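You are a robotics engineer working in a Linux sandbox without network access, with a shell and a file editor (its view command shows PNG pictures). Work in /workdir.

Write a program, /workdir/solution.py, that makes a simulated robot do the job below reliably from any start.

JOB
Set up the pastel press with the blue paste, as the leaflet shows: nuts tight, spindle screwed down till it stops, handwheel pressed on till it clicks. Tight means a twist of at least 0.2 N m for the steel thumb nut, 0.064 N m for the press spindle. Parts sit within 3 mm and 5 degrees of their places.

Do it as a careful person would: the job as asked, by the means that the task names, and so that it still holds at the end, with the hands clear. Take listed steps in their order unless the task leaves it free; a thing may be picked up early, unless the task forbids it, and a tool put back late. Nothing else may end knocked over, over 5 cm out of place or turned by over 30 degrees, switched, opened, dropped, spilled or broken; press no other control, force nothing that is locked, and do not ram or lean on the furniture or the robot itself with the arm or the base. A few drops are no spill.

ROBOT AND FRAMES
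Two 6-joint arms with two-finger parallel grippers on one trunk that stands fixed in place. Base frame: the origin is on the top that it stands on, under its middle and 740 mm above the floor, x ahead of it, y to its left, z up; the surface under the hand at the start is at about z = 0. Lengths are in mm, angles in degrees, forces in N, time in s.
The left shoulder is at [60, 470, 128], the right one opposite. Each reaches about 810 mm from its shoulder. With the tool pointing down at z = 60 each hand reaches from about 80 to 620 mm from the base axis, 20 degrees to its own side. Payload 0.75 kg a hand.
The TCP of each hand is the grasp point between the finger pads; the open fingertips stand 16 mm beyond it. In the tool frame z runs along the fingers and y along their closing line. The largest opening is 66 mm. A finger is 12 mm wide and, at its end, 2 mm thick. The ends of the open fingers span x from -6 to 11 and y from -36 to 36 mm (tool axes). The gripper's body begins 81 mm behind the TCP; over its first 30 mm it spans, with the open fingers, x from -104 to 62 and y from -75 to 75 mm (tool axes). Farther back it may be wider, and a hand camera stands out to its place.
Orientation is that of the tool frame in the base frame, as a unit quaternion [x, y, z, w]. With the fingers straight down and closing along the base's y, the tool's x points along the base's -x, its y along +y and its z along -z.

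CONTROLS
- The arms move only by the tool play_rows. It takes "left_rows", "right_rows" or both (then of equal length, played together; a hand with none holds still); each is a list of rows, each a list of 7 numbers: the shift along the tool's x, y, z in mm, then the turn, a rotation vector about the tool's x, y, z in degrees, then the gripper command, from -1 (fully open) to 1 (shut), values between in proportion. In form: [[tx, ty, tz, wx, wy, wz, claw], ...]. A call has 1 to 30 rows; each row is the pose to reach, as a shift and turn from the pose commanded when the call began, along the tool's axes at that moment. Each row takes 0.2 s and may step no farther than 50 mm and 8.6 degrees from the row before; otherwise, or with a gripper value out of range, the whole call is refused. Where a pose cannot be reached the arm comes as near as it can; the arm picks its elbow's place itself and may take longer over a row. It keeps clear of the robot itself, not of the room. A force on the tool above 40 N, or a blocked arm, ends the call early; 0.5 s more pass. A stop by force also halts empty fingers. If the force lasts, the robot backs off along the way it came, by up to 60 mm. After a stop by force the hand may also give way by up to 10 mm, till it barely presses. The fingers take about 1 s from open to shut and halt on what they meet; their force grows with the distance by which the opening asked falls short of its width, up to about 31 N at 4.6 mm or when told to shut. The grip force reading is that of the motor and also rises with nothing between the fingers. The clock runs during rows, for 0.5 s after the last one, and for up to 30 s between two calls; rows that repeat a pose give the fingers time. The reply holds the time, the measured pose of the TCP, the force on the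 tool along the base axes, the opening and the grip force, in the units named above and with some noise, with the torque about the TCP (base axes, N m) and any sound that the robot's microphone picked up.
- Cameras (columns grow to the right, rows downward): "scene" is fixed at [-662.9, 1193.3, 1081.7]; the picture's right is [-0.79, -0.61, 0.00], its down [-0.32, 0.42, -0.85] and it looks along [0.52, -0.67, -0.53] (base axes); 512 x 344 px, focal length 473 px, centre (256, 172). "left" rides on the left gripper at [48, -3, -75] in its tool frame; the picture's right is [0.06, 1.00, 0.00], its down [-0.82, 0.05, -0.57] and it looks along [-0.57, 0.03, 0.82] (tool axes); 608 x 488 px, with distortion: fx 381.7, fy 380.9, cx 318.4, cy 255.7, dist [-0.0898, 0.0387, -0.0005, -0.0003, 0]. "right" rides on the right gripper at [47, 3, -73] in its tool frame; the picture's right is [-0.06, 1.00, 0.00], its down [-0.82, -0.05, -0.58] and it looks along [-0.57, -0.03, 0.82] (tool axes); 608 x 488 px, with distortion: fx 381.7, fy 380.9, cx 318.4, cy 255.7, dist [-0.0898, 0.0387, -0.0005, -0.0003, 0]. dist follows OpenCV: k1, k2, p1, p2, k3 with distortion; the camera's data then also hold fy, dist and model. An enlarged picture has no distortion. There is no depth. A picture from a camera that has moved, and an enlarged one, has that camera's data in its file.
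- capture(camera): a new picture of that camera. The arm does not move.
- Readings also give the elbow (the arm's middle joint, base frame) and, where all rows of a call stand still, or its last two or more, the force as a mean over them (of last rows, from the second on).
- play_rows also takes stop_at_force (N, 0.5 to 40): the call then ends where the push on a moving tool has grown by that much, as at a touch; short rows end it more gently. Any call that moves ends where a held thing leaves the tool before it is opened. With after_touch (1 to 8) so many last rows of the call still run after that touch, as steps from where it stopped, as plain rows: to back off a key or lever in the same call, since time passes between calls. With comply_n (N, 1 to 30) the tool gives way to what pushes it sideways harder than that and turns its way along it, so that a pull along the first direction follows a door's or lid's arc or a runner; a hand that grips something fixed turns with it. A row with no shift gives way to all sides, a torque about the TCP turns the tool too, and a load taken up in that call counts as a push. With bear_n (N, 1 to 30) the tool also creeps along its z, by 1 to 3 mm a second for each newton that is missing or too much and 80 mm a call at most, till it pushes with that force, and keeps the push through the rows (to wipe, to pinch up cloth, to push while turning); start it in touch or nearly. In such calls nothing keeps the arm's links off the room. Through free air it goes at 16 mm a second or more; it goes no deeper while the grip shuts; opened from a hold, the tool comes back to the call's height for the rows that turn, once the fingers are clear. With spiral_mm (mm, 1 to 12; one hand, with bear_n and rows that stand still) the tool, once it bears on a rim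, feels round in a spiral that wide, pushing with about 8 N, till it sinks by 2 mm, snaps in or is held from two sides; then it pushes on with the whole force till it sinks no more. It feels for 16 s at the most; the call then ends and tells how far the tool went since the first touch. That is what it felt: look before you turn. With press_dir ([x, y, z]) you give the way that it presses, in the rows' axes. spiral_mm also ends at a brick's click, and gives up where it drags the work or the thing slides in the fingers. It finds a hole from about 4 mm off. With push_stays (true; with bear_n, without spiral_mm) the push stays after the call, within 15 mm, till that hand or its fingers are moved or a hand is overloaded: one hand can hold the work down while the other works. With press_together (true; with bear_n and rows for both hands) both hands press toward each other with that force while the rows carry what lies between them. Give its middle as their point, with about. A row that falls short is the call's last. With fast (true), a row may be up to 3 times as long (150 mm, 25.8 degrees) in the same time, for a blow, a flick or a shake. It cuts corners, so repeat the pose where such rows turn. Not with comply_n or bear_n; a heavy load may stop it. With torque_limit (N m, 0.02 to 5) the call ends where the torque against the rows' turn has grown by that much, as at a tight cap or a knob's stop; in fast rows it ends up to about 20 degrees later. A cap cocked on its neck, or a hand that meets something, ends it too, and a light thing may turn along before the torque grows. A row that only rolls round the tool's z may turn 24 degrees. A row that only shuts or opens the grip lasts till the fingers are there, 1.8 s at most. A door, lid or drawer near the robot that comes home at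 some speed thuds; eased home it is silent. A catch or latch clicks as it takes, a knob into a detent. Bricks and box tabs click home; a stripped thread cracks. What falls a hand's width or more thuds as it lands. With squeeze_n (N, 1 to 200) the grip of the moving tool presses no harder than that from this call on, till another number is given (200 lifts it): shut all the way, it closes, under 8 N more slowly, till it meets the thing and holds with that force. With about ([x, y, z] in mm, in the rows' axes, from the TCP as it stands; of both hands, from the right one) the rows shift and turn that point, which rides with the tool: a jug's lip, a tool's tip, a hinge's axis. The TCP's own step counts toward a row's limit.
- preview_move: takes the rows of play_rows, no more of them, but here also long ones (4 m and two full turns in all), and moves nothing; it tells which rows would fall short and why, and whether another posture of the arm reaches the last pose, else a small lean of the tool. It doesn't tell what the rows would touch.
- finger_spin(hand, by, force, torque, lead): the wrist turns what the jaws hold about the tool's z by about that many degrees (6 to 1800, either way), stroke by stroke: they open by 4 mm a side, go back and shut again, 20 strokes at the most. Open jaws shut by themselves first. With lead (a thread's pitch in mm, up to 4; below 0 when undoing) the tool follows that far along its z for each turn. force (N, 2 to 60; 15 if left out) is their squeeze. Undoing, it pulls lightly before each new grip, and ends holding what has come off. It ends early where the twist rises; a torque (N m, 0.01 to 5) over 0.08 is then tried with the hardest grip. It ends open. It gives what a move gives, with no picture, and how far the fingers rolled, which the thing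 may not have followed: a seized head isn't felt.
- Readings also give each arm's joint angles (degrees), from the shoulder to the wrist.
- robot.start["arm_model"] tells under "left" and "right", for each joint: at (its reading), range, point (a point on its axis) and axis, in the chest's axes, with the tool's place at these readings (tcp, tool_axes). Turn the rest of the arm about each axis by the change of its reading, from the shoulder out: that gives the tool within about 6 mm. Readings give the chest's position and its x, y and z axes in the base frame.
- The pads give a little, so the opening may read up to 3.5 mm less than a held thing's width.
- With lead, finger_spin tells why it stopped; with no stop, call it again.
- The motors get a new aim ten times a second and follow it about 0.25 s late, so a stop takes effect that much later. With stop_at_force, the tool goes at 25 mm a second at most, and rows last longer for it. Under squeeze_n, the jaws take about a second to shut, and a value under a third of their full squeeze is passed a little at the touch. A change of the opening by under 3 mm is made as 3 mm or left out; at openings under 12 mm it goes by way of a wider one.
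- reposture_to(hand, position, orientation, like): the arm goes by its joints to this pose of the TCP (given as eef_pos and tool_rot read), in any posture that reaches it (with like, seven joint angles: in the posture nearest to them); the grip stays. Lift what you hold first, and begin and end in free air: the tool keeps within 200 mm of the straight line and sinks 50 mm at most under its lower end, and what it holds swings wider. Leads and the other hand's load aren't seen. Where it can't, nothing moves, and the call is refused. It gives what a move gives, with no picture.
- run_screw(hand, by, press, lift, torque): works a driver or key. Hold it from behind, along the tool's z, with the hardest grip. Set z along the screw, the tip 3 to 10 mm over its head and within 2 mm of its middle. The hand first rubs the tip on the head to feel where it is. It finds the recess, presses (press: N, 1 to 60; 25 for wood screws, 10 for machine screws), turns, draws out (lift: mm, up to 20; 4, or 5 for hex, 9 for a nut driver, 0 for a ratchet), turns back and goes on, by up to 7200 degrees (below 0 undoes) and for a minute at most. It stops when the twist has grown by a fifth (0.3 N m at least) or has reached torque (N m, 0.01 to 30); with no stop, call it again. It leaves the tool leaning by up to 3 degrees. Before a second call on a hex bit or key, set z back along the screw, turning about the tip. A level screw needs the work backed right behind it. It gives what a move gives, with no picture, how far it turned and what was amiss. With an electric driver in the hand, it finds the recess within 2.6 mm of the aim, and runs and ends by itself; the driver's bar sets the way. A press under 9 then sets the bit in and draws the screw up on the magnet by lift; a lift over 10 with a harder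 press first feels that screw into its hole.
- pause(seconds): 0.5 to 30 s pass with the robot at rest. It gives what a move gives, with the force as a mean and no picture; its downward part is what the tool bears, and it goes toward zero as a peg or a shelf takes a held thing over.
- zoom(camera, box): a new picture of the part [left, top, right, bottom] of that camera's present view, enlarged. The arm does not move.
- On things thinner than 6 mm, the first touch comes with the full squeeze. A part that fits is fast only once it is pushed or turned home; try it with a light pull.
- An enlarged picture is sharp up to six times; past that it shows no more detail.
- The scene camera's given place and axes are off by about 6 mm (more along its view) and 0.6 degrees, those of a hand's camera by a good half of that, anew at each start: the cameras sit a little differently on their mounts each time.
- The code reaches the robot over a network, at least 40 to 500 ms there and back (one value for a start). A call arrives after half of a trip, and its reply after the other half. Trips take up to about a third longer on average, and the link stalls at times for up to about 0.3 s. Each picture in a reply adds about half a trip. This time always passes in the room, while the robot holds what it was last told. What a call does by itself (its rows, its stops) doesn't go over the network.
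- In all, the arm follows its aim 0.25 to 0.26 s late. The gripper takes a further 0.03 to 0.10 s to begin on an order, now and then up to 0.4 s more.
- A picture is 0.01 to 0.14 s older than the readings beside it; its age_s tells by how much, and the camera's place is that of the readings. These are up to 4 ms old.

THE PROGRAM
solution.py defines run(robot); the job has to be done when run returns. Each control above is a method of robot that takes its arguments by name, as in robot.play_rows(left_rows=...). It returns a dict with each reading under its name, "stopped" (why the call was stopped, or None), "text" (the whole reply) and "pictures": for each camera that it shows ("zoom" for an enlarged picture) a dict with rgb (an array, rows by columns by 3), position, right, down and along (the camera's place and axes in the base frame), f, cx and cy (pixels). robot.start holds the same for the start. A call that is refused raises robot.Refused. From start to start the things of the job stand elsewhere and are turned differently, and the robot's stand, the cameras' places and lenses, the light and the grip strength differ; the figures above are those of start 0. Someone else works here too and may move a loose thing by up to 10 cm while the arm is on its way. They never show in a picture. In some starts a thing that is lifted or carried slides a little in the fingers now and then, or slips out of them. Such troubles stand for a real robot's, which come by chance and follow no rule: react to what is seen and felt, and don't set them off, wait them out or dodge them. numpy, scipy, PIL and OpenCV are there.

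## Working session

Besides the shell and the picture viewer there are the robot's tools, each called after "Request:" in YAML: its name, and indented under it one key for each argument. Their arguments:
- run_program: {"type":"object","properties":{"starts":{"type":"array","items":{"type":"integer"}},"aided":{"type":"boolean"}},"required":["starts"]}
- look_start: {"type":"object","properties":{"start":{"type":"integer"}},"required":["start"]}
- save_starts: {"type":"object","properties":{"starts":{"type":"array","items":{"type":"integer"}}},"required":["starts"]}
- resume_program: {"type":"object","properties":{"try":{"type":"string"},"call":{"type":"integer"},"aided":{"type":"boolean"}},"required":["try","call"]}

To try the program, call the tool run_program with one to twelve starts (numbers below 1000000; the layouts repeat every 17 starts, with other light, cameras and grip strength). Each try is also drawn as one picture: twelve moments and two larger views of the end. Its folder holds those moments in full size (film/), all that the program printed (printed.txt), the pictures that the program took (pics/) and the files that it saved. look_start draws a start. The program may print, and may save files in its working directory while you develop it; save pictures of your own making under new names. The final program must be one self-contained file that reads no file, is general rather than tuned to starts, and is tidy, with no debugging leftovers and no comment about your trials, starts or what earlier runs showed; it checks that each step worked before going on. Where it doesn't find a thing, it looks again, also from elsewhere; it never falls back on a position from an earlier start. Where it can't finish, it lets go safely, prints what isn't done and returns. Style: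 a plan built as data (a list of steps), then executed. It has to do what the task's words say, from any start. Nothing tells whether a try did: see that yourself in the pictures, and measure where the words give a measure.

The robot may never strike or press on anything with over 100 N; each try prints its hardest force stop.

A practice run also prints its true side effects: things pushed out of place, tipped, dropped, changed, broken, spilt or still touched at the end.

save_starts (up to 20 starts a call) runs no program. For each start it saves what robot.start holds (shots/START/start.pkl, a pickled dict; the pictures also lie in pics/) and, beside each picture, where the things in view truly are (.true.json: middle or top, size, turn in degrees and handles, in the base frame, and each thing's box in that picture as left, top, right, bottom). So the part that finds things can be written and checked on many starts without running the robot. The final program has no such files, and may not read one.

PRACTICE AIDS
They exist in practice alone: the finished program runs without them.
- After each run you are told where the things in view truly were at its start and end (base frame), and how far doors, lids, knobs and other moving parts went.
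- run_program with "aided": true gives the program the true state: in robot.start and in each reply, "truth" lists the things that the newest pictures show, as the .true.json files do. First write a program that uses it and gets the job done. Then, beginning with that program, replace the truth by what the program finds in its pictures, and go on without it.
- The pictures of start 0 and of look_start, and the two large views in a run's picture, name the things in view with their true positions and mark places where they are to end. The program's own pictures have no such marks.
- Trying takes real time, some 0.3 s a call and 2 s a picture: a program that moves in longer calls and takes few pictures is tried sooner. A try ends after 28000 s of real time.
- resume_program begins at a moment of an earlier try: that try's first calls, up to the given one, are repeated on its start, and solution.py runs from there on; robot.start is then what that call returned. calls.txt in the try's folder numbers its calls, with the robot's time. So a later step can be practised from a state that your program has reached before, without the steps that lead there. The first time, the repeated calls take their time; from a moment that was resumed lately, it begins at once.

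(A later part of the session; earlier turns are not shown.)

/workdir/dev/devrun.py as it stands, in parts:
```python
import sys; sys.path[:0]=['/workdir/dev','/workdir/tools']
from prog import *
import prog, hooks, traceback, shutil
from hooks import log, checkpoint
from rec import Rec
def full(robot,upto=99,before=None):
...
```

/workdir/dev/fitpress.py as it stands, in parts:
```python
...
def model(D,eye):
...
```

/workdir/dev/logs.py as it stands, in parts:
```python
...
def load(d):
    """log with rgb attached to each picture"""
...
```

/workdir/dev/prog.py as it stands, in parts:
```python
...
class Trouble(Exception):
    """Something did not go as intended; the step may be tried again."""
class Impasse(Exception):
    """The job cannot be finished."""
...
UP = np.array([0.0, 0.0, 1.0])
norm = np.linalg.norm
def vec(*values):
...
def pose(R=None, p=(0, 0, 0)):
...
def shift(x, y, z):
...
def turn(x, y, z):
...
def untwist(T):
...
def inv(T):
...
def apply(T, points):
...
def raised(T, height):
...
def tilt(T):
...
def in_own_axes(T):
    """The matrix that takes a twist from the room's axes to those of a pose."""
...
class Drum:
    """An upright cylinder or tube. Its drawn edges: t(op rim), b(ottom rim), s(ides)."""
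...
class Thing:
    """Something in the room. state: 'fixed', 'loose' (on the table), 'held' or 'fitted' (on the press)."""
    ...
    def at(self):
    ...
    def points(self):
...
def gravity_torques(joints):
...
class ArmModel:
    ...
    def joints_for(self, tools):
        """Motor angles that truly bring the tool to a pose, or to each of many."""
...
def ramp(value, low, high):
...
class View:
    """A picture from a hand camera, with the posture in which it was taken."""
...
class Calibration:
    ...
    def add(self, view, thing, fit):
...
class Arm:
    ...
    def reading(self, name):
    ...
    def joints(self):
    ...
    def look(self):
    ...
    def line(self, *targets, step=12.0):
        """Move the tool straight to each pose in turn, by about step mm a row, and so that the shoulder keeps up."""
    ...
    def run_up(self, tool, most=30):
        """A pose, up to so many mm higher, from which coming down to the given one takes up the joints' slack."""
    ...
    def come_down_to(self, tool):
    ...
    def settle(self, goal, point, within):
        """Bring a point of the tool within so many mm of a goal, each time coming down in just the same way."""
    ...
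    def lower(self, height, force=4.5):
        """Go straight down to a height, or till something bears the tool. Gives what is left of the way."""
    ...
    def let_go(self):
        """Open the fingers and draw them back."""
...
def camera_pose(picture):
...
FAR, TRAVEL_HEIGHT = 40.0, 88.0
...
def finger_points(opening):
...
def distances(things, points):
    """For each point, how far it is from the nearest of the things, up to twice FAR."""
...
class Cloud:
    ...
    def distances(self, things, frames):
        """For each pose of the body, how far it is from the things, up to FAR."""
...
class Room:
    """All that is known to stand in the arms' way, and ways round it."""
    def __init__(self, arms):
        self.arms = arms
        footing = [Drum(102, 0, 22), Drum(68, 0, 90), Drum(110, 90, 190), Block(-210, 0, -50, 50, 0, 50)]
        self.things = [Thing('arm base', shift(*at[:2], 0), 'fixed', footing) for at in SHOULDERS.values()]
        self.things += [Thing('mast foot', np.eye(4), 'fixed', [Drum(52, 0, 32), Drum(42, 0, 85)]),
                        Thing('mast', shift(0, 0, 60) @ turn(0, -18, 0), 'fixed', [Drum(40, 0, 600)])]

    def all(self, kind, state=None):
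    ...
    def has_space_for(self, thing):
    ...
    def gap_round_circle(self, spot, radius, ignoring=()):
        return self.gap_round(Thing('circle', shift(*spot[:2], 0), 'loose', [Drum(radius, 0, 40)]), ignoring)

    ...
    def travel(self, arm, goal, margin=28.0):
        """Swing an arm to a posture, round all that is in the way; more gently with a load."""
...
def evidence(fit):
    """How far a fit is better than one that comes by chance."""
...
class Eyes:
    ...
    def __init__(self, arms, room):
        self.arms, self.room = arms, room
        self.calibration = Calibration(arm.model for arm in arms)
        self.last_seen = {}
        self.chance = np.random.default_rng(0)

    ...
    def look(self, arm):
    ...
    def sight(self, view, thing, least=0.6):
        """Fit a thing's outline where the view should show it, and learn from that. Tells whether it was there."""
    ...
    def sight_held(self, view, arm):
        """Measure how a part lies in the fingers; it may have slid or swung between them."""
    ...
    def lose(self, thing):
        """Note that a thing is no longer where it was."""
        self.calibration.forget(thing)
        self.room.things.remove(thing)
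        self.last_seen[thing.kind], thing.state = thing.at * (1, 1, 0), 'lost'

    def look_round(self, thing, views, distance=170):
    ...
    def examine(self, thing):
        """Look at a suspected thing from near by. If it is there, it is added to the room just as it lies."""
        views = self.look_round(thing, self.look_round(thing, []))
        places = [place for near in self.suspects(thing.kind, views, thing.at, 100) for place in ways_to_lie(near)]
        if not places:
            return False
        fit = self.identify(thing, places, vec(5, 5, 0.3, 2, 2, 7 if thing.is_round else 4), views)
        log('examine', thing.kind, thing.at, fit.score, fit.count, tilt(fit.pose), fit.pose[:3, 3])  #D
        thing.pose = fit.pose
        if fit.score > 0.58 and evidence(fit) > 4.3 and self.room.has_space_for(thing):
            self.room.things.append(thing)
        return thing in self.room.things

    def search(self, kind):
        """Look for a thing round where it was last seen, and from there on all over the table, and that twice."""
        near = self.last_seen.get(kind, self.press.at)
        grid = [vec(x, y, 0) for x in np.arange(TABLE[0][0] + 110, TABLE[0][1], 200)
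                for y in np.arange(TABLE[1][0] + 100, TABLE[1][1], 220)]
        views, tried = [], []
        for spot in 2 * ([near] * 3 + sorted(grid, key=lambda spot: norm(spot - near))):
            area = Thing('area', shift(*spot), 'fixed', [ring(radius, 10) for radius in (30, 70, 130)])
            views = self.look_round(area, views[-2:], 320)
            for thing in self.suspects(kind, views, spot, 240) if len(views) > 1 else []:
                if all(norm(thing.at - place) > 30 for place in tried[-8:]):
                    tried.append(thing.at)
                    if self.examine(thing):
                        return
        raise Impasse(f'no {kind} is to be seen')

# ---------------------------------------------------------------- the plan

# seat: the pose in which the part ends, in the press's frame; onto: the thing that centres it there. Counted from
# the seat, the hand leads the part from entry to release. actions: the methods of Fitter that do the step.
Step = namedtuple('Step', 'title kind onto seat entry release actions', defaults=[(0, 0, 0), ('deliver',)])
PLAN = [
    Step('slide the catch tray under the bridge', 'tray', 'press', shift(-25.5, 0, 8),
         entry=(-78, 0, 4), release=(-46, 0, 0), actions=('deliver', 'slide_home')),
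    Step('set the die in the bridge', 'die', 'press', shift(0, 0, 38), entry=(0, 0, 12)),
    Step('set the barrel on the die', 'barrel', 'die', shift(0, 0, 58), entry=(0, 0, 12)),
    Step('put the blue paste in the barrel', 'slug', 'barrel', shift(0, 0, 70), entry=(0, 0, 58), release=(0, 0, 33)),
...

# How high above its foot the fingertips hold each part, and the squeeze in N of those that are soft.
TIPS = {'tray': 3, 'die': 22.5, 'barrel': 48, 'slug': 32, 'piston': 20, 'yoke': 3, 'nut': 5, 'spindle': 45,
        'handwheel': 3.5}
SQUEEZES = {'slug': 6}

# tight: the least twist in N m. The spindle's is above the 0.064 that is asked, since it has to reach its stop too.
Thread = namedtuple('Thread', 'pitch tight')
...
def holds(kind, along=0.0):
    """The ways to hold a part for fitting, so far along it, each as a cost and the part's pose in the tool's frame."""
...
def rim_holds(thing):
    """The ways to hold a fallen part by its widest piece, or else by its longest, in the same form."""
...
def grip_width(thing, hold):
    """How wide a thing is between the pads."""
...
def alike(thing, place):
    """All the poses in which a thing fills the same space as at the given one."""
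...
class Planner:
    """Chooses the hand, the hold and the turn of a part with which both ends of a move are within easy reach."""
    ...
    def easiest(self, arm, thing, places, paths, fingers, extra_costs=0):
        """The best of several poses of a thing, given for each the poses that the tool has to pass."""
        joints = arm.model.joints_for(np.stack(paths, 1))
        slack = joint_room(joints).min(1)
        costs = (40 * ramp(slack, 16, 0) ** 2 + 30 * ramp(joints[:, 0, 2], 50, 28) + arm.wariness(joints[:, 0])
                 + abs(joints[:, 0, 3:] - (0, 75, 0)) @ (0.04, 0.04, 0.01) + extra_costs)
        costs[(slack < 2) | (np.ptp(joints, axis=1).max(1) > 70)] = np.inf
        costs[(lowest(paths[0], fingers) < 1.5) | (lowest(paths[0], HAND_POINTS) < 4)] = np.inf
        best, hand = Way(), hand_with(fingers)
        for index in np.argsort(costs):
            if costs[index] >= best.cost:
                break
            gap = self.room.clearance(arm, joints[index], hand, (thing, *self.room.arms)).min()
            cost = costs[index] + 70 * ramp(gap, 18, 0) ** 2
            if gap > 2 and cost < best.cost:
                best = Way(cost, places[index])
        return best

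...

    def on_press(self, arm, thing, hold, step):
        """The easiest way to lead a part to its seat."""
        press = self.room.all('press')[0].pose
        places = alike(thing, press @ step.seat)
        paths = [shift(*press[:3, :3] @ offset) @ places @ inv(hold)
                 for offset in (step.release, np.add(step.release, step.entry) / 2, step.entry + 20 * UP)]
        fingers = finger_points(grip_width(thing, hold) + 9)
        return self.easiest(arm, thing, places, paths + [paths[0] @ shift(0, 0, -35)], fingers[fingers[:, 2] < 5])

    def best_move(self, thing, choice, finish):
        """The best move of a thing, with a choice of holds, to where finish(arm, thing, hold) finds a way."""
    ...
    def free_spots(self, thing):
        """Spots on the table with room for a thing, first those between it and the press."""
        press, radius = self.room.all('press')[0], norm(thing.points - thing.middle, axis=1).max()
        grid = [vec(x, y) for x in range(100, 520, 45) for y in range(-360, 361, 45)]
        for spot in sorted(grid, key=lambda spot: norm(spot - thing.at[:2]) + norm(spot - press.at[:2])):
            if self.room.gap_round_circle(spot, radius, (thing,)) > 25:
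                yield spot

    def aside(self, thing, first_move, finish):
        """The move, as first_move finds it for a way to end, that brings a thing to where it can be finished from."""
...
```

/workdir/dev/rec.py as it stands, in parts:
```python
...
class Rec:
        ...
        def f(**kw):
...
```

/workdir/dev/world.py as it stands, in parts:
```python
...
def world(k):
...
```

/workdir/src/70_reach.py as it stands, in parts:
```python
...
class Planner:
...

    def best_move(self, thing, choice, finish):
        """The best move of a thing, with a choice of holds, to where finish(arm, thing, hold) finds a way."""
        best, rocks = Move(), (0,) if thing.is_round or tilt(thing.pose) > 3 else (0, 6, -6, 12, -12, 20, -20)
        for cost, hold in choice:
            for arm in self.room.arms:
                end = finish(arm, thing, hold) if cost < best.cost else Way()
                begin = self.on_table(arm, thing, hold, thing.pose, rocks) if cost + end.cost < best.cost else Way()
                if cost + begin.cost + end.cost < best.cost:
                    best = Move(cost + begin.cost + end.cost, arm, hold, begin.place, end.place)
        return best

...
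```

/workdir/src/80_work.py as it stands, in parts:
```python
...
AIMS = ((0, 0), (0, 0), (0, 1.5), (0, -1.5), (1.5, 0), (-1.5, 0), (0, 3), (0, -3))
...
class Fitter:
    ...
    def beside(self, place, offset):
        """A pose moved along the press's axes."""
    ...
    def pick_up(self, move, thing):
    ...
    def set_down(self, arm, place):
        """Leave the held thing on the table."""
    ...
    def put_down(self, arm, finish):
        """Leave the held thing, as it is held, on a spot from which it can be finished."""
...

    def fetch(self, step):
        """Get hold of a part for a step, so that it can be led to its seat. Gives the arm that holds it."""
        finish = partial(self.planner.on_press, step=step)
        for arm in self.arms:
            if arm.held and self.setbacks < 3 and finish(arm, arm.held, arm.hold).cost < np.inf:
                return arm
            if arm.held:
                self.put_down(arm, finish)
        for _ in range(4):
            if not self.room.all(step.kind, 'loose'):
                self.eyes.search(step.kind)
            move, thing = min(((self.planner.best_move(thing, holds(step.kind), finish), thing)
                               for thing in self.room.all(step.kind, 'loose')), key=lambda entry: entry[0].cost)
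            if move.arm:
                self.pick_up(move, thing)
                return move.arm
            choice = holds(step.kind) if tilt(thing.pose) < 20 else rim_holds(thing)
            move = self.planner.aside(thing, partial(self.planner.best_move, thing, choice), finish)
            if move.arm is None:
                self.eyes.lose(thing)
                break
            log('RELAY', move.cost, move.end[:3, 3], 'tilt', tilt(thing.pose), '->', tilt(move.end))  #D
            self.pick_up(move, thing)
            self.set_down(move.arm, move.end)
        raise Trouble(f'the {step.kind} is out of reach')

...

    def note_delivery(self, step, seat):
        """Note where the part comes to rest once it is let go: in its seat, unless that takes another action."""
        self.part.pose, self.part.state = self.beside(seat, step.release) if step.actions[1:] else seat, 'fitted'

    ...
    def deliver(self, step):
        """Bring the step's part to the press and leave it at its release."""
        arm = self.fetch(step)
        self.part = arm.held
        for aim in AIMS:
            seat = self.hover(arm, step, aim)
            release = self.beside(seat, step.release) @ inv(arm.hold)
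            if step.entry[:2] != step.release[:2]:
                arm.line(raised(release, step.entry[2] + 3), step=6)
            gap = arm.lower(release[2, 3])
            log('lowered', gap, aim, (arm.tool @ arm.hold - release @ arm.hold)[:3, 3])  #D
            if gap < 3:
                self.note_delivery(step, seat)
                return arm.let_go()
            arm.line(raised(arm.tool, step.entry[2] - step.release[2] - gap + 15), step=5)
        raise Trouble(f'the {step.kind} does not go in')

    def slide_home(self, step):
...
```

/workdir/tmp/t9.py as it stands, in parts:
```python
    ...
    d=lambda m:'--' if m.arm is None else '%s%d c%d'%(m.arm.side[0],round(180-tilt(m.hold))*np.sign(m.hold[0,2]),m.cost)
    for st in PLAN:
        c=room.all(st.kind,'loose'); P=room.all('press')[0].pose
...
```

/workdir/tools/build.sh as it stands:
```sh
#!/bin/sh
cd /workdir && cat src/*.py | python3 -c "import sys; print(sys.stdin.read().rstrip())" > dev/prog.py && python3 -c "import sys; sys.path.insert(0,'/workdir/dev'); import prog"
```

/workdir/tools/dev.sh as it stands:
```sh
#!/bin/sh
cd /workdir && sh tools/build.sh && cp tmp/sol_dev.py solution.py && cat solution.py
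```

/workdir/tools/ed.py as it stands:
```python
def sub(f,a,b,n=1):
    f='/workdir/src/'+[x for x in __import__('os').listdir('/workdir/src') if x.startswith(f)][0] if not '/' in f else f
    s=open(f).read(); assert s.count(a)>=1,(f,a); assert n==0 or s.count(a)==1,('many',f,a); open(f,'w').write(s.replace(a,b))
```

View /workdir/tmp/a.png

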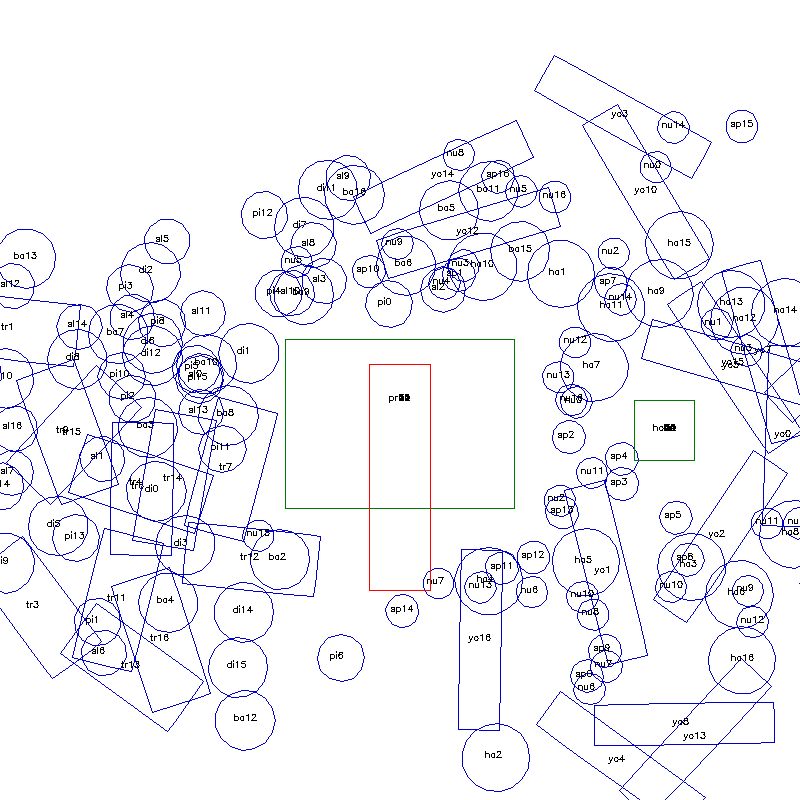

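```bash
cd /workdir && cp -r src tmp/src_v2 && cat > tmp/e1.py <<'E'
import sys; sys.path.insert(0,'tools')
from ed import sub
sub('55',"Drum(102, 0, 22), Drum(68, 0, 90)","Drum(102, 0, 7.5), Drum(66, 0, 90)")
sub('55',"[Drum(radius, 0, 40)]","[Drum(radius, 9, 40)]")
sub('60',"""        if fit.score > 0.58 and evidence(fit) > 4.3 and self.room.has_space_for(thing):
""","""        if fit.score > 0.58 and evidence(fit) > (4.3 if self.room.has_space_for(thing) else 9):
""")
sub('65','''# seat: the pose in which the part ends, in the press's frame; onto: the thing that centres it there. Counted from
# the seat, the hand leads the part from entry to release. actions: the methods of Fitter that do the step.
Step = namedtuple('Step', 'title kind onto seat entry release actions', defaults=[(0, 0, 0), ('deliver',)])
''','''# seat: the pose in which the part ends, in the press's frame; onto: the thing that centres it there. Counted from
# the seat, the hand leads the part from entry to release; dive: how far it may enter nose down, to clear other parts.
# actions: the methods of Fitter that do the step.
Step = namedtuple('Step', 'title kind onto seat entry release dive actions', defaults=[(0, 0, 0), 0, ('deliver',)])
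''')
sub('65',"release=(-46, 0, 0), actions","release=(-46, 0, 0), dive=36, actions")
sub('65',"""# How high above its foot the fingertips hold each part, and the squeeze in N of those that are soft.
""","""# How high above its foot the fingertips hold each part, the squeeze in N of those that are soft, and those that are
# too heavy for an arm at full stretch.
""")
sub('65',"SQUEEZES = {'slug': 6}\n","SQUEEZES = {'slug': 6}\nHEAVY = {'barrel'}\n")
sub('70',"""        costs[(slack < 2) |""","""        if thing.kind in HEAVY:
            costs += 80 * ramp(gravity_torques(joints[:, 0])[:, 1], 9.6, 10)
        costs[(slack < 2) |""")
sub('70','''    def on_press(self, arm, thing, hold, step):
        """The easiest way to lead a part to its seat."""
        press = self.room.all('press')[0].pose
        places = alike(thing, press @ step.seat)
        paths = [shift(*press[:3, :3] @ offset) @ places @ inv(hold)
                 for offset in (step.release, np.add(step.release, step.entry) / 2, step.entry + 20 * UP)]
        fingers = finger_points(grip_width(thing, hold) + 9)
        return self.easiest(arm, thing, places, paths + [paths[0] @ shift(0, 0, -35)], fingers[fingers[:, 2] < 5])
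''','''    def lead_in(self, step, share):
        """The move that takes a part from its seat to its release, and on by a share of the way to its entry."""
        press, nose = self.room.all('press')[0].pose, shift(*Thing(step.kind, step.seat).points.max(0))
        offset = step.release + share * np.subtract(step.entry, step.release)
        return press @ shift(*offset) @ nose @ turn(0, share * step.dive, 0) @ inv(press @ nose)

    def on_press(self, arm, thing, hold, step):
        """The easiest way to lead a part to its seat."""
        places = alike(thing, self.room.all('press')[0].pose @ step.seat)
        paths = [raised(self.lead_in(step, share), up) @ places @ inv(hold)
                 for share, up in ((0, 0), (0.5, 0), (1, 0), (1, 20))]
        fingers = finger_points(grip_width(thing, hold) + 9)
        return self.easiest(arm, thing, places, paths + [paths[0] @ shift(0, 0, -35)], fingers[fingers[:, 2] < 5])

    def way_in(self, step):
        """A step with the least dive that clears the other parts; if none does, also the part that is in the way."""
        part = Thing(step.kind, self.room.all('press')[0].pose @ step.seat)
        others = [thing for kind in TIPS if kind != step.kind for thing in self.room.all(kind, 'loose')]
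        for dive in range(0, step.dive + 1, 18):
            trial = step._replace(dive=dive)
            swept = np.vstack([apply(raised(self.lead_in(trial, share), up), part.points)
                               for share, up in product(np.linspace(0, 1, 5), (0, 15, 30, 45))])
            ways = (self.on_press(arm, part, hold, trial) for _, hold in holds(step.kind) for arm in self.room.arms)
            if distances(others, swept).min() > 12 and any(way.cost < np.inf for way in ways):
                return trial, None
        gaps = {thing: gap for thing in others if (gap := distances([thing], swept).min()) < FAR}
        return step._replace(dive=0), min(gaps, key=gaps.get, default=None)
''')
sub('70','''        """Spots on the table with room for a thing, first those between it and the press."""
        press, radius = self.room.all('press')[0], norm(thing.points - thing.middle, axis=1).max()
        grid = [vec(x, y) for x in range(100, 520, 45) for y in range(-360, 361, 45)]
        for spot in sorted(grid, key=lambda spot: norm(spot - thing.at[:2]) + norm(spot - press.at[:2])):
''','''        """Spots on the table with room for a thing, out of the other parts' way in; first those towards the press."""
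        press, radius = self.room.all('press')[0], norm(thing.points - thing.middle, axis=1).max()
        entering = [Thing(step.kind, self.lead_in(step, 1) @ press.pose @ step.seat) for step in PLAN
                    if not self.room.all(step.kind, 'fitted')]
        grid = np.array([(x, y, 40.0) for x in range(100, 520, 45) for y in range(-360, 361, 45)])
        grid = grid[distances(entering, grid) > min(radius + 50, 75), :2]
        for spot in sorted(grid, key=lambda spot: norm(spot - thing.at[:2]) + norm(spot - press.at[:2])):
''')
# eyes: keep a list of what is missing
sub('60',"        self.last_seen = {}\n","        self.missing = []\n")
sub('60',"""        self.last_seen[thing.kind], thing.state = thing.at * (1, 1, 0), 'lost'
""","""        self.missing.append(thing)
        thing.state = 'lost'
""")
sub('60','''    def search(self, kind):
        """Look for a thing round where it was last seen, and from there on all over the table, and that twice."""
        near = self.last_seen.get(kind, self.press.at)
''','''    def search(self, kind, near):
        """Look for a thing near a spot, and from there on all over the table, and that twice."""
''')
sub('60','''        raise Impasse(f'no {kind} is to be seen')
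''','''        raise Impasse(f'no {kind} is to be seen')

    def loose(self, kind):
        """The loose things of a kind, once all that is missing has been found."""
        while self.missing:
            self.search(self.missing[0].kind, self.missing[0].at * (1, 1, 0))
            del self.missing[0]
        if not self.room.all(kind, 'loose'):
            self.search(kind, self.press.at)
        return self.room.all(kind, 'loose')

''')
s=open('src/80_work.py').read()
a,b=s.index("    def fetch(self, step):"),s.index("    def note_delivery")
s=s[:a]+'''    def move_aside(self, thing, finish):
        """Bring a thing to a free spot from which it can be finished."""
        choice = holds(thing.kind) if tilt(thing.pose) < 20 else rim_holds(thing)
        move = self.planner.aside(thing, partial(self.planner.best_move, thing, choice), finish)
        if move.arm is None:
            self.eyes.lose(thing)
            raise Trouble(f'the {thing.kind} is out of reach')
        log('RELAY', move.cost, move.end[:3, 3], 'tilt', tilt(thing.pose), '->', tilt(move.end))  #D
        self.pick_up(move, thing)
        self.set_down(move.arm, move.end)

    def fetch(self, step):
        """Get hold of a part for a step, so that it can be led to its seat. Gives the arm that holds it."""
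        def finish(arm, thing, hold):
            return self.planner.on_press(arm, thing, hold, next(s for s in (way_in, *PLAN) if s.kind == thing.kind))

        way_in, _ = self.planner.way_in(step)
        for arm in (arm for arm in self.arms if arm.held):
            if arm.held.kind == step.kind and self.setbacks < 3 and finish(arm, arm.held, arm.hold).cost < np.inf:
                return arm
            self.put_down(arm, finish)
        for _ in range(5):
            parts = self.eyes.loose(step.kind)
            way_in, hindrance = self.planner.way_in(step)
            moves = {part: self.planner.best_move(part, holds(step.kind), finish) for part in parts}
            part = min(moves, key=lambda part: moves[part].cost)
            log('way in', way_in.dive, hindrance and hindrance.kind)  #D
            if moves[part].arm and not hindrance:
                self.pick_up(moves[part], part)
                return moves[part].arm
            self.move_aside(hindrance or part, finish)
        raise Trouble(f'the {step.kind} is out of reach')

    def hover(self, arm, step, aim):
        """Carry the held part to just above its entry, or as far beside it as aim says. Gives its pose in the seat."""
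        def seat():
            return pose(way.place[:3, :3], self.seat(step)[:3, 3])

        def entry():
            return self.beside(self.planner.lead_in(step, 1) @ seat(), (*aim, 4))

        way = self.planner.on_press(arm, arm.held, arm.hold, step)
        if way.place is None:
            raise Trouble(f'the {step.kind} cannot be fitted as it is held')
        self.room.travel(arm, arm.model.joints_for(arm.run_up(entry() @ inv(arm.hold), 42.5)))
        for _ in range(5):
            view, hold = self.eyes.look(arm), arm.hold
            self.eyes.sight_held(view, arm)
            if tilt(inv(hold) @ arm.hold) > 5:
                raise Trouble(f'the {step.kind} has swung in the fingers')
            for thing in dict.fromkeys([self.eyes.press, self.room.all(step.onto)[0]]):
                self.eyes.sight(view, thing)
            goal = entry()
            miss = in_own_axes(goal).T @ untwist(inv(goal) @ arm.tool @ arm.hold)
            log('hover', miss); log(None, Thing(step.kind, arm.tool @ arm.hold), self.eyes.press)  #D
            if norm(miss[:2]) < 0.9 and -3 < miss[2] < 7 and norm(miss[3:]) < 1.2:
                return seat()
            if norm(miss[:3]) > 7 or norm(miss[3:]) > 0.8:
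                arm.come_down_to(goal @ inv(arm.hold))
            arm.settle(goal[:3, 3], arm.hold[:3, 3], 0.5)
        raise Trouble(f'the {step.kind} cannot be lined up')

'''+s[b:]
a,b=s.index("        arm = self.fetch(step)\n"),s.index("        raise Trouble(f'the {step.kind} does not go in')")
s=s[:a]+'''        arm = self.fetch(step)
        self.part, (step, _) = arm.held, self.planner.way_in(step)
        for aim in AIMS:
            seat = self.hover(arm, step, aim)
            entry, release = arm.tool, self.beside(seat, np.add(step.release, (*aim, 0))) @ inv(arm.hold)
            if step.entry[:2] != step.release[:2]:
                arm.line(raised(release, step.entry[2] + 3), step=4)
            log('slid', (arm.tool - release)[:3, 3], arm.reading('force'))  #D
            if norm((release - arm.tool)[:2, 3]) < 6 and arm.lower(release[2, 3]) < 3:
                log('lowered', aim, (arm.tool @ arm.hold - release @ arm.hold)[:3, 3])  #D
                self.note_delivery(step, seat)
                return arm.let_go()
            log('NOT IN', aim, (arm.tool @ arm.hold - release @ arm.hold)[:3, 3])  #D
            arm.line(entry, raised(entry, 12), step=5)
'''+s[b:]
open('src/80_work.py','w').write(s)
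E
python3 tmp/e1.py && sh tools/build.sh && sed -i 's/^    for st in PLAN:/    for st in PLAN:\n        st,hind=pl.way_in(st)\n        if st.dive or hind: out.append(" [dive %d %s]"%(st.dive,hind and hind.kind))/' tmp/t9.py && (OMP_NUM_THREADS=1 python3 tmp/t9.py 0 1 2 3 4 5 6 7 & OMP_NUM_THREADS=1 python3 tmp/t9.py 8 9 10 11 12 13 14 15 16; wait)
```

```text
0 (260, -100)  tra:l20 c24/r0 c41 die:l-58 c42 bar:l58 c60 slu:r-10 c5 pis:r-10 c17 yok:r10 c7 nut:r0 c1/r0:320 nut:r0 c3/r0:270 spi:r0 c1/r0:260 han:r0 c2/r0 c28 11.3s
1 (310, -50)  tra:l0 c5/l0 c39 die:l-58 c39 bar:l10 c23 slu:l20 c12 pis:l-20 c13 yok:r0 c2 nut:r0 c1/r0:310 nut:r20 c12/l10:160 spi:r0 c6/r0:260 han:r-10 c6/r-10 c41 7.9s
2 (360, -100)  tra:l-32 c47/r0 c42 die:r-58 c47 bar:r0 c0 slu:r0 c0 pis:r-32 c20 yok:r0 c2 nut:r0 c1/r0:310 nut:r10 c14/r10:170 spi:r0 c2/r0:260 han:r0 c2/r0 c32 5.0s
3 (310, -50)  tra:l0 c6/l0 c39 die:l-58 c39 bar:l10 c23 slu:r-10 c9 pis:l-20 c13 yok:r0 c1 nut:r0 c0/r0:310 nut:r-10 c7/l10:160 spi:r-10 c7/r0:260 han:r-10 c7/r-10 c41 5.2s
4 (310, -50)  tra:l-10 c10/l0 c41 die:l45 c39 bar:l10 c23 slu:l-20 c12 pis:l-20 c13 yok:r0 c2 nut:r0 c1/r0:310 nut:r-10 c7/l10:160 spi:r-10 c7/r0:260 han:r-10 c6/r-10 c41 5.5s
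5 (310, 0)  tra:l20 c18/l0 c40 die:l0 c20 bar:r10 c24 slu:l-10 c6 pis:l-10 c6 yok:r20 c36 nut:r-10 c5/r0:260 nut:l0 c0/l0:260 spi:r-20 c11/l20:130 han:l-20 c10/l-20 c57 6.2s
6 (360, 100)  tra:l0 c6/l0 c40 die:l0 c20 bar:l10 c13 slu:l20 c19 pis:l0 c1 yok:r-45 c28 nut:l-10 c6/l10:170 nut:l0 c0/l0:310 spi:r45 c27/l0:260 han:l-32 c18/l0 c32 4.6s
7 (260, -150)  [dive 36 None] tra:r-20 c35/r0 c42 die:r0 c20 bar:r-58 c49 slu:r-32 c22 pis:l-58 c44 yok:r0 c1 nut:r0 c1/r0:320 nut:r32 c18/r0:320 spi:r0 c1/r0:320 han:r0 c1/r0 c27 9.4s
8 (260, 50)  tra:l0 c6/r0 c39 die:l0 c20 bar:l0 c1 slu:l0 c0 pis:l0 c1 yok:r-20 c20 nut:r0 c5/l0:260 nut:l-20 c11/l0:320 spi:r-20 c12/l0:260 han:r-20 c13/l0 c30 5.1s
9 (310, -50)  tra:l0 c6/l0 c39 die:l45 c39 bar:l10 c29 slu:r-20 c16 pis:l20 c15 yok:r0 c2 nut:r-10 c5/r0:310 nut:r20 c12/l10:160 spi:r-10 c6/r0:260 han:r-10 c6/r-10 c41 7.9s
10 (260, -100)  tra:l20 c23/r0 c41 die:l-58 c42 bar:r10 c15 slu:r0 c0 pis:r-32 c20 yok:r0 c1 nut:r0 c1/r0:320 nut:r32 c18/r0:270 spi:r0 c0/r0:260 han:r0 c1/r0 c28 6.6s
11 (310, 50)  tra:l0 c6/r0 c41 die:l0 c27 bar:r-58 c48 slu:l0 c1 pis:l0 c1 yok:r20 c16 nut:r-10 c7/r10:160 nut:l-20 c14/l0:310 spi:l-10 c6/l0:260 han:r-32 c19/l-10 c41 5.5s
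12 (360, 0)  tra:l0 c5/l0 c39 die:l0 c27 bar:l10 c14 slu:l-10 c7 pis:l-10 c5 yok:r-32 c20 nut:r-10 c6/r0:260 nut:r32 c18/l0:260 spi:l-20 c10/l32:120 han:r-20 c12/l-20 c68 4.1s
13 (310, -50)  tra:l0 c5/l0 c39 die:l-58 c39 bar:l10 c23 slu:l-20 c12 pis:l-20 c13 yok:r0 c6 nut:r0 c1/r0:310 nut:r-10 c14/l10:160 spi:r-10 c6/r0:260 han:r-10 c7/r-10 c41 6.1s
14 (360, -100)  [dive 36 None] tra:r-20 c52/r0 c40 die:r0 c20 bar:l-58 c85 slu:l-45 c32 pis:l-45 c39 yok:r0 c34 nut:r0 c0/r0:310 nut:r-10 c6/r10:170 spi:r0 c1/r0:260 han:r0 c2/r0 c32 7.4s
15 (260, 0)  tra:l0 c5/l0 c40 die:l0 c20 bar:r0 c0 slu:l0 c1 pis:l0 c1 yok:r-10 c12 nut:r-10 c5/r0:260 nut:r32 c22/l0:260 spi:r-10 c6/l10:160 han:r-10 c7/l-10 c46 6.1s
16 (310, -50)  tra:l0 c6/l0 c44 die:l45 c39 bar:r-45 c56 slu:l20 c12 pis:l-20 c14 yok:r0 c2 nut:r0 c1/r0:310 nut:r-10 c11/l10:160 spi:r-10 c5/r0:260 han:r32 c18/r-10 c41 7.7s
```

```bash
cd /workdir && cat > tmp/t34.py <<'E'
import sys; sys.path.insert(0,'dev')
from world import *
for k in (7,14):
    arms,room=world(k); pl=Planner(room); st=PLAN[0]; part=Thing('tray',room.all('press')[0].pose@st.seat)
    others=[t for t in room.things if t.kind in TIPS and t.kind!='tray']
    for dive in (0,12,18,24,36,45):
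        tr=st._replace(dive=dive)
        print(k,dive,np.array([[distances(others,apply(raised(pl.lead_in(tr,s),u),part.points)).min() for s in np.linspace(0,1,5)] for u in (0,15,30,45)]).min(0), np.array([distances(room.all('press'),apply(raised(pl.lead_in(tr,1),u),part.points)).min() for u in (0,15,30,45)]))
E
python3 tmp/t34.py; cat dev/droprun.py | head -70
```

```text
7 0 [13.99  6.31 -0.94 -3.   -2.  ] [ 4.2   8.4   8.4  11.26]
7 12 [13.99  5.76  6.52 11.74 16.07] [ 4.53  8.4  10.   13.98]
7 18 [13.99  6.37 12.3  19.55 25.37] [ 4.95  8.4  10.78 15.5 ]
7 24 [13.99  7.96 18.07 26.81 33.6 ] [ 5.52  8.4  11.46 17.08]
7 36 [13.99 12.73 28.08 40.54 48.84] [ 7.12  8.4  11.46 20.28]
7 45 [13.99 16.81 35.87 49.76 58.5 ] [ 8.68  8.4  11.46 22.21]
14 0 [35.7  27.72 19.74 11.79  3.87] [ 4.2   8.4   8.4  11.26]
14 12 [35.7  27.07 18.75 10.76  3.11] [ 4.53  8.4  10.   13.98]
14 18 [35.7  26.86 18.71 11.27  4.55] [ 4.95  8.4  10.78 15.5 ]
14 24 [35.7  26.72 18.97 12.48  7.14] [ 5.52  8.4  11.46 17.08]
14 36 [35.7  26.68 20.41 17.04 24.94] [ 7.12  8.4  11.46 20.28]
14 45 [35.7  26.86 22.27 26.26 40.98] [ 8.68  8.4  11.46 22.21]
import sys; sys.path[:0]=['/workdir/dev','/workdir/tools']
from prog import *
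import hooks, pickle
from hooks import log, checkpoint, KIND
from devrun import full
def drop(f,arm,rng,most=70):
    """carry the held part over a free place, tilt it and open the fingers while moving"""
    th=arm.held
    for _ in range(400):
        spot=th.at*(1,1,0)+np.r_[rng.uniform(-90,90,2),0]
        if not(60<spot[0]<520 and abs(spot[1])<480) or f.room.gap_round(Thing('s',shift(*spot),'loose',[Drum(40,0,40)]))<20: continue
        t0=arm.tool; tool=pose(t0[:3,:3],spot+(0,0,rng.uniform(110,160)+30*(not th.is_round)))@turn(rng.uniform(-most,most)*0.7,rng.uniform(-most,most),0)
        end=shift(*rng.uniform(-15,15,2),0)@tool
        j=arm.model.joints_for([tool,end])
        if joint_room(j).min()>5 and f.room.clearance(arm,j,OPEN_HAND).min()>30 and abs(j[0]-j[1]).max()<15: break
    f.room.travel(arm,j[0])
    arm.held=None; arm.set_jaws(66); arm.line(end,step=6); arm.call('pause',seconds=2)
    th.pose=arm.tool@arm.hold
    f.eyes.lose(th)
    return th
def collect(f):
    rec=hooks.S['rec']; rng=np.random.default_rng(int(abs(rec.start['left_eef_pos'][0])*10)); out=[]
    for th in [t for t in f.room.things if t.kind in TIPS]:
        try:
            move=f.planner.best_move(th,holds(th.kind),lambda *_:Way(0))
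            f.pick_up(move,th); drop(f,move.arm,rng)
        except Trouble as t:
            log('TROUBLE',t); f.part=None; f.back_off(PLAN[0])
            if th.state!='lost': 
                for a in f.arms:
                    if a.held: a.held=None; a.jaws(66); f.eyes.lose(th)
                if th.state!='lost': continue
        try:
            near=f.eyes.last_seen[th.kind]; e=dict(kind=th.kind,near=near,wide=[],close=[],things=[(t.kind,t.pose.copy(),t.state,t.solids) for t in f.room.things]); T=None
            for _ in range(3):
                f.eyes.look_at(near,330); e['wide'].append(rec.n)
                c=[t for t in rec.truth if KIND.get(t['name'])==th.kind and not any(norm(o.at[:2]-t['centre'][:2])<8 for o in f.room.things)]
                T=min(c,key=lambda t:norm(t['centre']-near)) if c else T
            if T is None: log('GONE',th.kind); continue
            ghost=standing(th.kind,*T['centre'][:2],T['yaw']+90*(th.kind=='tray')); ghost.pose=raised(ghost.pose,T['centre'][2]-ghost.middle[2]); views=[]
            for _ in range(3): views=f.eyes.look_round(ghost,views); e['close'].append(rec.n)
            e['truth']=T; out.append(e); log('FELL',th.kind,T['centre'],'tilt',T['tilt'],'yaw',T['yaw'],'far',norm((T['centre']-near)[:2]))
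            f.room.things.append(Thing('fallen',flat(*T['centre'][:2],T['yaw']+90*(th.kind=='tray')),'loose',[Drum(30,0,T['foot_top_z'][1])] if th.is_round else th.solids))
            pickle.dump(out,open('fallen.pkl','wb'))
        except Trouble as t: log('TROUBLE',t)
    checkpoint(f,'collected')
def inject(f,chance=0.5):
    rec=hooks.S['rec']; rec.cap=1300; rng=np.random.default_rng(int(abs(rec.start['left_eef_pos'][0])*10))
    todo={k for k in TIPS if k!='tray' and rng.random()<chance+0.25*(k in('barrel','spindle','nut','die'))}; log('TO DROP',todo)
    orig=Fitter.pick_up
    def pick_up(self,move,thing):
        orig(self,move,thing)
        if thing.kind in todo:
            todo.remove(thing.kind); drop(self,move.arm,rng); log('DROPPED',thing.kind); checkpoint(self,'dropped '+thing.kind)
            raise Trouble('dropped on purpose')
    Fitter.pick_up=pick_up
def slip(f,arm,rng):
    th=arm.held; d=turn(0,0,rng.uniform(0,360))[:3,0]; t0=arm.tool
    a=shift(*d*rng.uniform(0,30)+UP*rng.uniform(0,50))@t0
    if f.room.clearance(arm,arm.model.joints_for([shift(*d*15)@a]),OPEN_HAND).min()<15: d=d*0; a=t0
    arm.line(a); arm.held=None; arm.set_jaws(66); arm.line(shift(*d*15+UP*10)@a,step=4)
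    th.pose=arm.tool@arm.hold; f.eyes.lose(th)
def inject2(f):
    rec=hooks.S['rec']; rec.cap=1000; rng=np.random.default_rng(int(abs(rec.start['left_eef_pos'][0])*10))
    todo={'spindle'}|({'barrel'} if rng.random()<.3 else set()); orig=Fitter.pick_up
    def pick_up(self,move,thing):
        orig(self,move,thing)
        if thing.kind in todo:
            todo.remove(thing.kind); (slip if thing.kind=='spindle' else drop)(self,move.arm,rng); log('DROPPED',thing.kind); checkpoint(self,'dropped '+thing.kind)
            raise Trouble('dropped on purpose')
```

```bash
cd /workdir && cat > tmp/e2.py <<'E'
import sys; sys.path.insert(0,'tools')
from ed import sub
s=open('src/70_reach.py').read()
a,b=s.index("    def way_in(self, step):"),s.index("    def best_move")
s=s[:a]+'''    def way_in(self, step):
        """A step with the least dive that clears the other parts well; if none will do, also the part in the way."""
        def gap(trial, things):
            moves = [self.lead_in(trial, share) for share in np.linspace(0, 1, 5)]
            swept = np.vstack([apply(raised(move, up), points) for move in moves for up in (0, 15, 30, 45)])
            return distances(things, swept).min()

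        part = Thing(step.kind, self.room.all('press')[0].pose @ step.seat)
        points = part.points
        others = [thing for kind in TIPS if kind != step.kind for thing in self.room.all(kind, 'loose')]
        trials = [step._replace(dive=dive) for dive in range(0, step.dive + 1, 11)]
        for trial in sorted(trials, key=lambda trial: -min(gap(trial, others), 18)):
            ways = (self.on_press(arm, part, hold, trial) for _, hold in holds(step.kind) for arm in self.room.arms)
            if gap(trial, others) > 11 and any(way.cost < np.inf for way in ways):
                return trial, None
        near = [thing for thing in others if gap(trials[0], [thing]) < FAR]
        return trials[0], min(near, key=lambda thing: gap(trials[0], [thing]), default=None)

'''+s[b:]
open('src/70_reach.py','w').write(s)
sub('65','dive=36','dive=44')
E
python3 tmp/e2.py && sh tools/build.sh && python3 tmp/t9.py 7 14 | cut -c1-90; ls runs/036_start51/ck; sh tools/dev.sh
```

```text
7 (260, -150)  [dive 44 None] tra:r-20 c37/r0 c42 die:r0 c20 bar:r-58 c49 slu:r-32 c22 pis
14 (360, -100)  [dive 44 None] tra:r-20 c54/r0 c40 die:r0 c20 bar:l-58 c85 slu:l-45 c32 pi
0066_160.7_284.3_470.1_333.9_287.5_-468.8_328.3.pkl
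0116_286.6_282.9_470.0_326.2_201.9_-96.7_72.6.pkl
0139_338.5_282.2_470.0_327.2_226.8_-88.4_121.3.pkl
0167_415.3_213.9_-104.0_163.3_285.7_-471.1_334.6.pkl
0198_493.9_282.2_471.1_331.2_265.4_-110.6_196.8.pkl
0223_551.5_281.8_471.1_331.6_263.9_-107.7_197.4.pkl
import sys; sys.path.insert(0,'/workdir/dev')
from devrun import full
def run(robot): full(robot)
```

```bash
cd /workdir && cat > solution.py <<'E'
import sys; sys.path.insert(0,'/workdir/dev')
from devrun import full
import prog
def fix(f):
    f.eyes.missing=[]
    for t,n in zip(f.room.things[:2],prog.Room(f.arms).things): t.solids=n.solids
def run(robot): full(robot,upto=6,before=fix)
E
```

```text
(no output)
```

Request:
resume_program:
  try: "runs/036_start51"
  call: 223
  aided: true

```text
start 51: the program ran to its end; ended at 566 s after 6 calls; force stops 0; side effects: none; picture: runs/037_start51/film.png
truly, at the start (base frame, mm): catch tray middle [188.0, 314.0, 8.0], turned 79.0 degrees; brass die middle [184.0, 103.0, 16.0], turned -112.0 degrees; steel barrel middle [279.0, 412.0, 35.0], turned 102.0 degrees; blue paste slug middle [280.0, 66.0, 23.0], turned 157.0 degrees; white piston middle [340.0, -91.0, 16.0], turned 156.0 degrees; red yoke middle [230.0, -422.0, 11.0], turned -2.0 degrees; steel thumb nut middle [258.0, -247.0, 8.0], turned -92.0 degrees; press spindle middle [30.0, -256.0, 37.0], turned 87.0 degrees; press leaflet middle [509.0, 95.0, 133.0], turned -96.0 degrees
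truly, at the end (base frame, mm): catch tray middle [235.0, -99.0, 16.0], turned -90.0 degrees; brass die middle [260.0, -101.0, 54.0], turned -159.0 degrees; steel barrel middle [260.0, -100.0, 93.0], turned -127.0 degrees; blue paste slug middle [261.0, -101.0, 93.0], turned 149.0 degrees; white piston middle [261.0, -100.0, 132.0], turned 48.0 degrees; red yoke middle [204.0, -479.0, 11.0], turned -6.0 degrees; steel thumb nut middle [258.0, -247.0, 8.0], turned -92.0 degrees; steel thumb nut middle [454.0, -313.0, 8.0], turned 108.0 degrees; press spindle middle [30.0, -256.0, 37.0], turned 87.0 degrees; black handwheel middle [273.0, -543.0, 9.0], turned -156.0 degrees; yellow paste tub middle [600.0, -480.0, 40.0], turned -81.0 degrees; green paste tub middle [588.0, -595.0, 40.0], turned -95.0 degrees
While trying to set the yoke on the posts: the yoke is not where it was.
```

```bash
cd /workdir && tail -20 runs/037_start51/log.txt; sed -n '/def search/,$p' src/60_eyes.py; cat tools/ed.py
```

```text
  File "/workdir/dev/prog.py", line 1793, in carry_out
    getattr(self, action)(step)
    ~~~~~~~~~~~~~~~~~~~~~^^^^^^
  File "/workdir/dev/prog.py", line 1995, in deliver
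    arm = self.fetch(step)
  File "/workdir/dev/prog.py", line 1947, in fetch
    parts = self.eyes.loose(step.kind)
  File "/workdir/dev/prog.py", line 1516, in loose
    self.search(self.missing[0].kind, self.missing[0].at * (1, 1, 0))
    ~~~~~~~~~~~^^^^^^^^^^^^^^^^^^^^^^^^^^^^^^^^^^^^^^^^^^^^^^^^^^^^^^
  File "/workdir/dev/prog.py", line 1505, in search
    views = self.look_round(area, views[-2:], 320)
  File "/workdir/dev/prog.py", line 1471, in look_round
    costs = [cost(arm.imagine(joints)) for joints in options] + arm.wariness(options)
                  ~~~~~~~~~~~^^^^^^^^
  File "/workdir/dev/prog.py", line 830, in imagine
    return View(self.robot.start['pictures'][self.side], self.model, joints, WIDE_OPEN)
                ~~~~~~~~~~~~~~~~~~~~~~~~~~~~^^^^^^^^^^^
KeyError: 'right'

    def search(self, kind, near):
        """Look for a thing near a spot, and from there on all over the table, and that twice."""
        grid = [vec(x, y, 0) for x in np.arange(TABLE[0][0] + 110, TABLE[0][1], 200)
                for y in np.arange(TABLE[1][0] + 100, TABLE[1][1], 220)]
        views, tried = [], []
        for spot in 2 * ([near] * 3 + sorted(grid, key=lambda spot: norm(spot - near))):
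            area = Thing('area', shift(*spot), 'fixed', [ring(radius, 10) for radius in (30, 70, 130)])
            views = self.look_round(area, views[-2:], 320)
            for thing in self.suspects(kind, views, spot, 240) if len(views) > 1 else []:
                if all(norm(thing.at - place) > 30 for place in tried[-8:]):
                    tried.append(thing.at)
                    if self.examine(thing):
                        return
        raise Impasse(f'no {kind} is to be seen')

    def loose(self, kind):
        """The loose things of a kind, once all that is missing has been found."""
        while self.missing:
            self.search(self.missing[0].kind, self.missing[0].at * (1, 1, 0))
            del self.missing[0]
        if not self.room.all(kind, 'loose'):
            self.search(kind, self.press.at)
        return self.room.all(kind, 'loose')


def sub(f,a,b,n=1):
    f='/workdir/src/'+[x for x in __import__('os').listdir('/workdir/src') if x.startswith(f)][0] if not '/' in f else f
    s=open(f).read(); assert s.count(a)>=1,(f,a); assert n==0 or s.count(a)==1,('many',f,a); open(f,'w').write(s.replace(a,b))
```

```bash
cd /workdir && python3 - <<'E'
import sys; sys.path.insert(0,'tools')
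from ed import sub
sub('50',"""        self.model.read_mount = inv(self.command) @ camera_pose(robot.start['pictures'][side])
""","""        self.first_picture = robot.start['pictures'][side]
        self.model.read_mount = inv(self.command) @ camera_pose(self.first_picture)
""")
sub('50',"View(self.robot.start['pictures'][self.side], self.model","View(self.first_picture, self.model")
E
sh tools/build.sh; cat > solution.py <<'E'
import sys,pickle; sys.path.insert(0,'/workdir/dev')
from devrun import full
import prog
def fix(f):
    f.eyes.missing=[]
    for a in f.arms: a.first_picture=pickle.load(open('/workdir/shots/0/start.pkl','rb'))['pictures'][a.side]
    for t,n in zip(f.room.things[:2],prog.Room(f.arms).things): t.solids=n.solids
def run(robot): full(robot,upto=6,before=fix)
E
```

```text
(no output)
```

Request:
resume_program:
  try: "runs/036_start51"
  call: 223
  aided: true

```text
start 51: the program ran to its end; ended at 824 s after 99 calls; force stops 0; side effects: none; picture: runs/038_start51/film.png
truly, at the start (base frame, mm): catch tray middle [188.0, 314.0, 8.0], turned 79.0 degrees; brass die middle [184.0, 103.0, 16.0], turned -112.0 degrees; steel barrel middle [279.0, 412.0, 35.0], turned 102.0 degrees; blue paste slug middle [280.0, 66.0, 23.0], turned 157.0 degrees; white piston middle [340.0, -91.0, 16.0], turned 156.0 degrees; red yoke middle [230.0, -422.0, 11.0], turned -2.0 degrees; steel thumb nut middle [258.0, -247.0, 8.0], turned -92.0 degrees; press spindle middle [30.0, -256.0, 37.0], turned 87.0 degrees; press leaflet middle [509.0, 95.0, 133.0], turned -96.0 degrees
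truly, at the end (base frame, mm): catch tray middle [235.0, -99.0, 16.0], turned -90.0 degrees; steel barrel middle [260.0, -100.0, 93.0], turned -127.0 degrees; white piston middle [261.0, -100.0, 132.0], turned 48.0 degrees; red yoke middle [259.0, -99.0, 167.0], turned -90.0 degrees; steel thumb nut middle [258.0, -247.0, 8.0], turned -92.0 degrees; steel thumb nut middle [454.0, -313.0, 8.0], turned 108.0 degrees; press spindle middle [30.0, -256.0, 37.0], turned 87.0 degrees; black handwheel middle [273.0, -543.0, 9.0], turned -156.0 degrees; yellow paste tub middle [600.0, -480.0, 40.0], turned -81.0 degrees; green paste tub middle [588.0, -595.0, 40.0], turned -95.0 degrees
While trying to set the yoke on the posts: the yoke is not where it was.
While trying to set the yoke on the posts: the yoke has left the fingers.
```

```bash
cd /workdir && sh tools/ev.sh 038 51; cat > solution.py <<'E'
import sys,pickle; sys.path.insert(0,'/workdir/dev')
from devrun import full
def run(robot): full(robot,upto=1)
E
```

```text
=== 51
[228] TROUBLE the yoke is not where it was
[237] ex yoke 0.78/717 tilt 0.06 [205.27 -478.54 0.11]
[249] TROUBLE the yoke has left the fingers
[260] ex yoke 1.0/823 tilt 179.9 [257.15 -434.69 22.27]
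[260] RELAY 128.9 [274.96 129.99 74.95] tilt 179.9 -> 90.0
[290] ex yoke 0.94/783 tilt 0.26 [351.84 209.5 0.28]
[322] FINISHED 824.1
```

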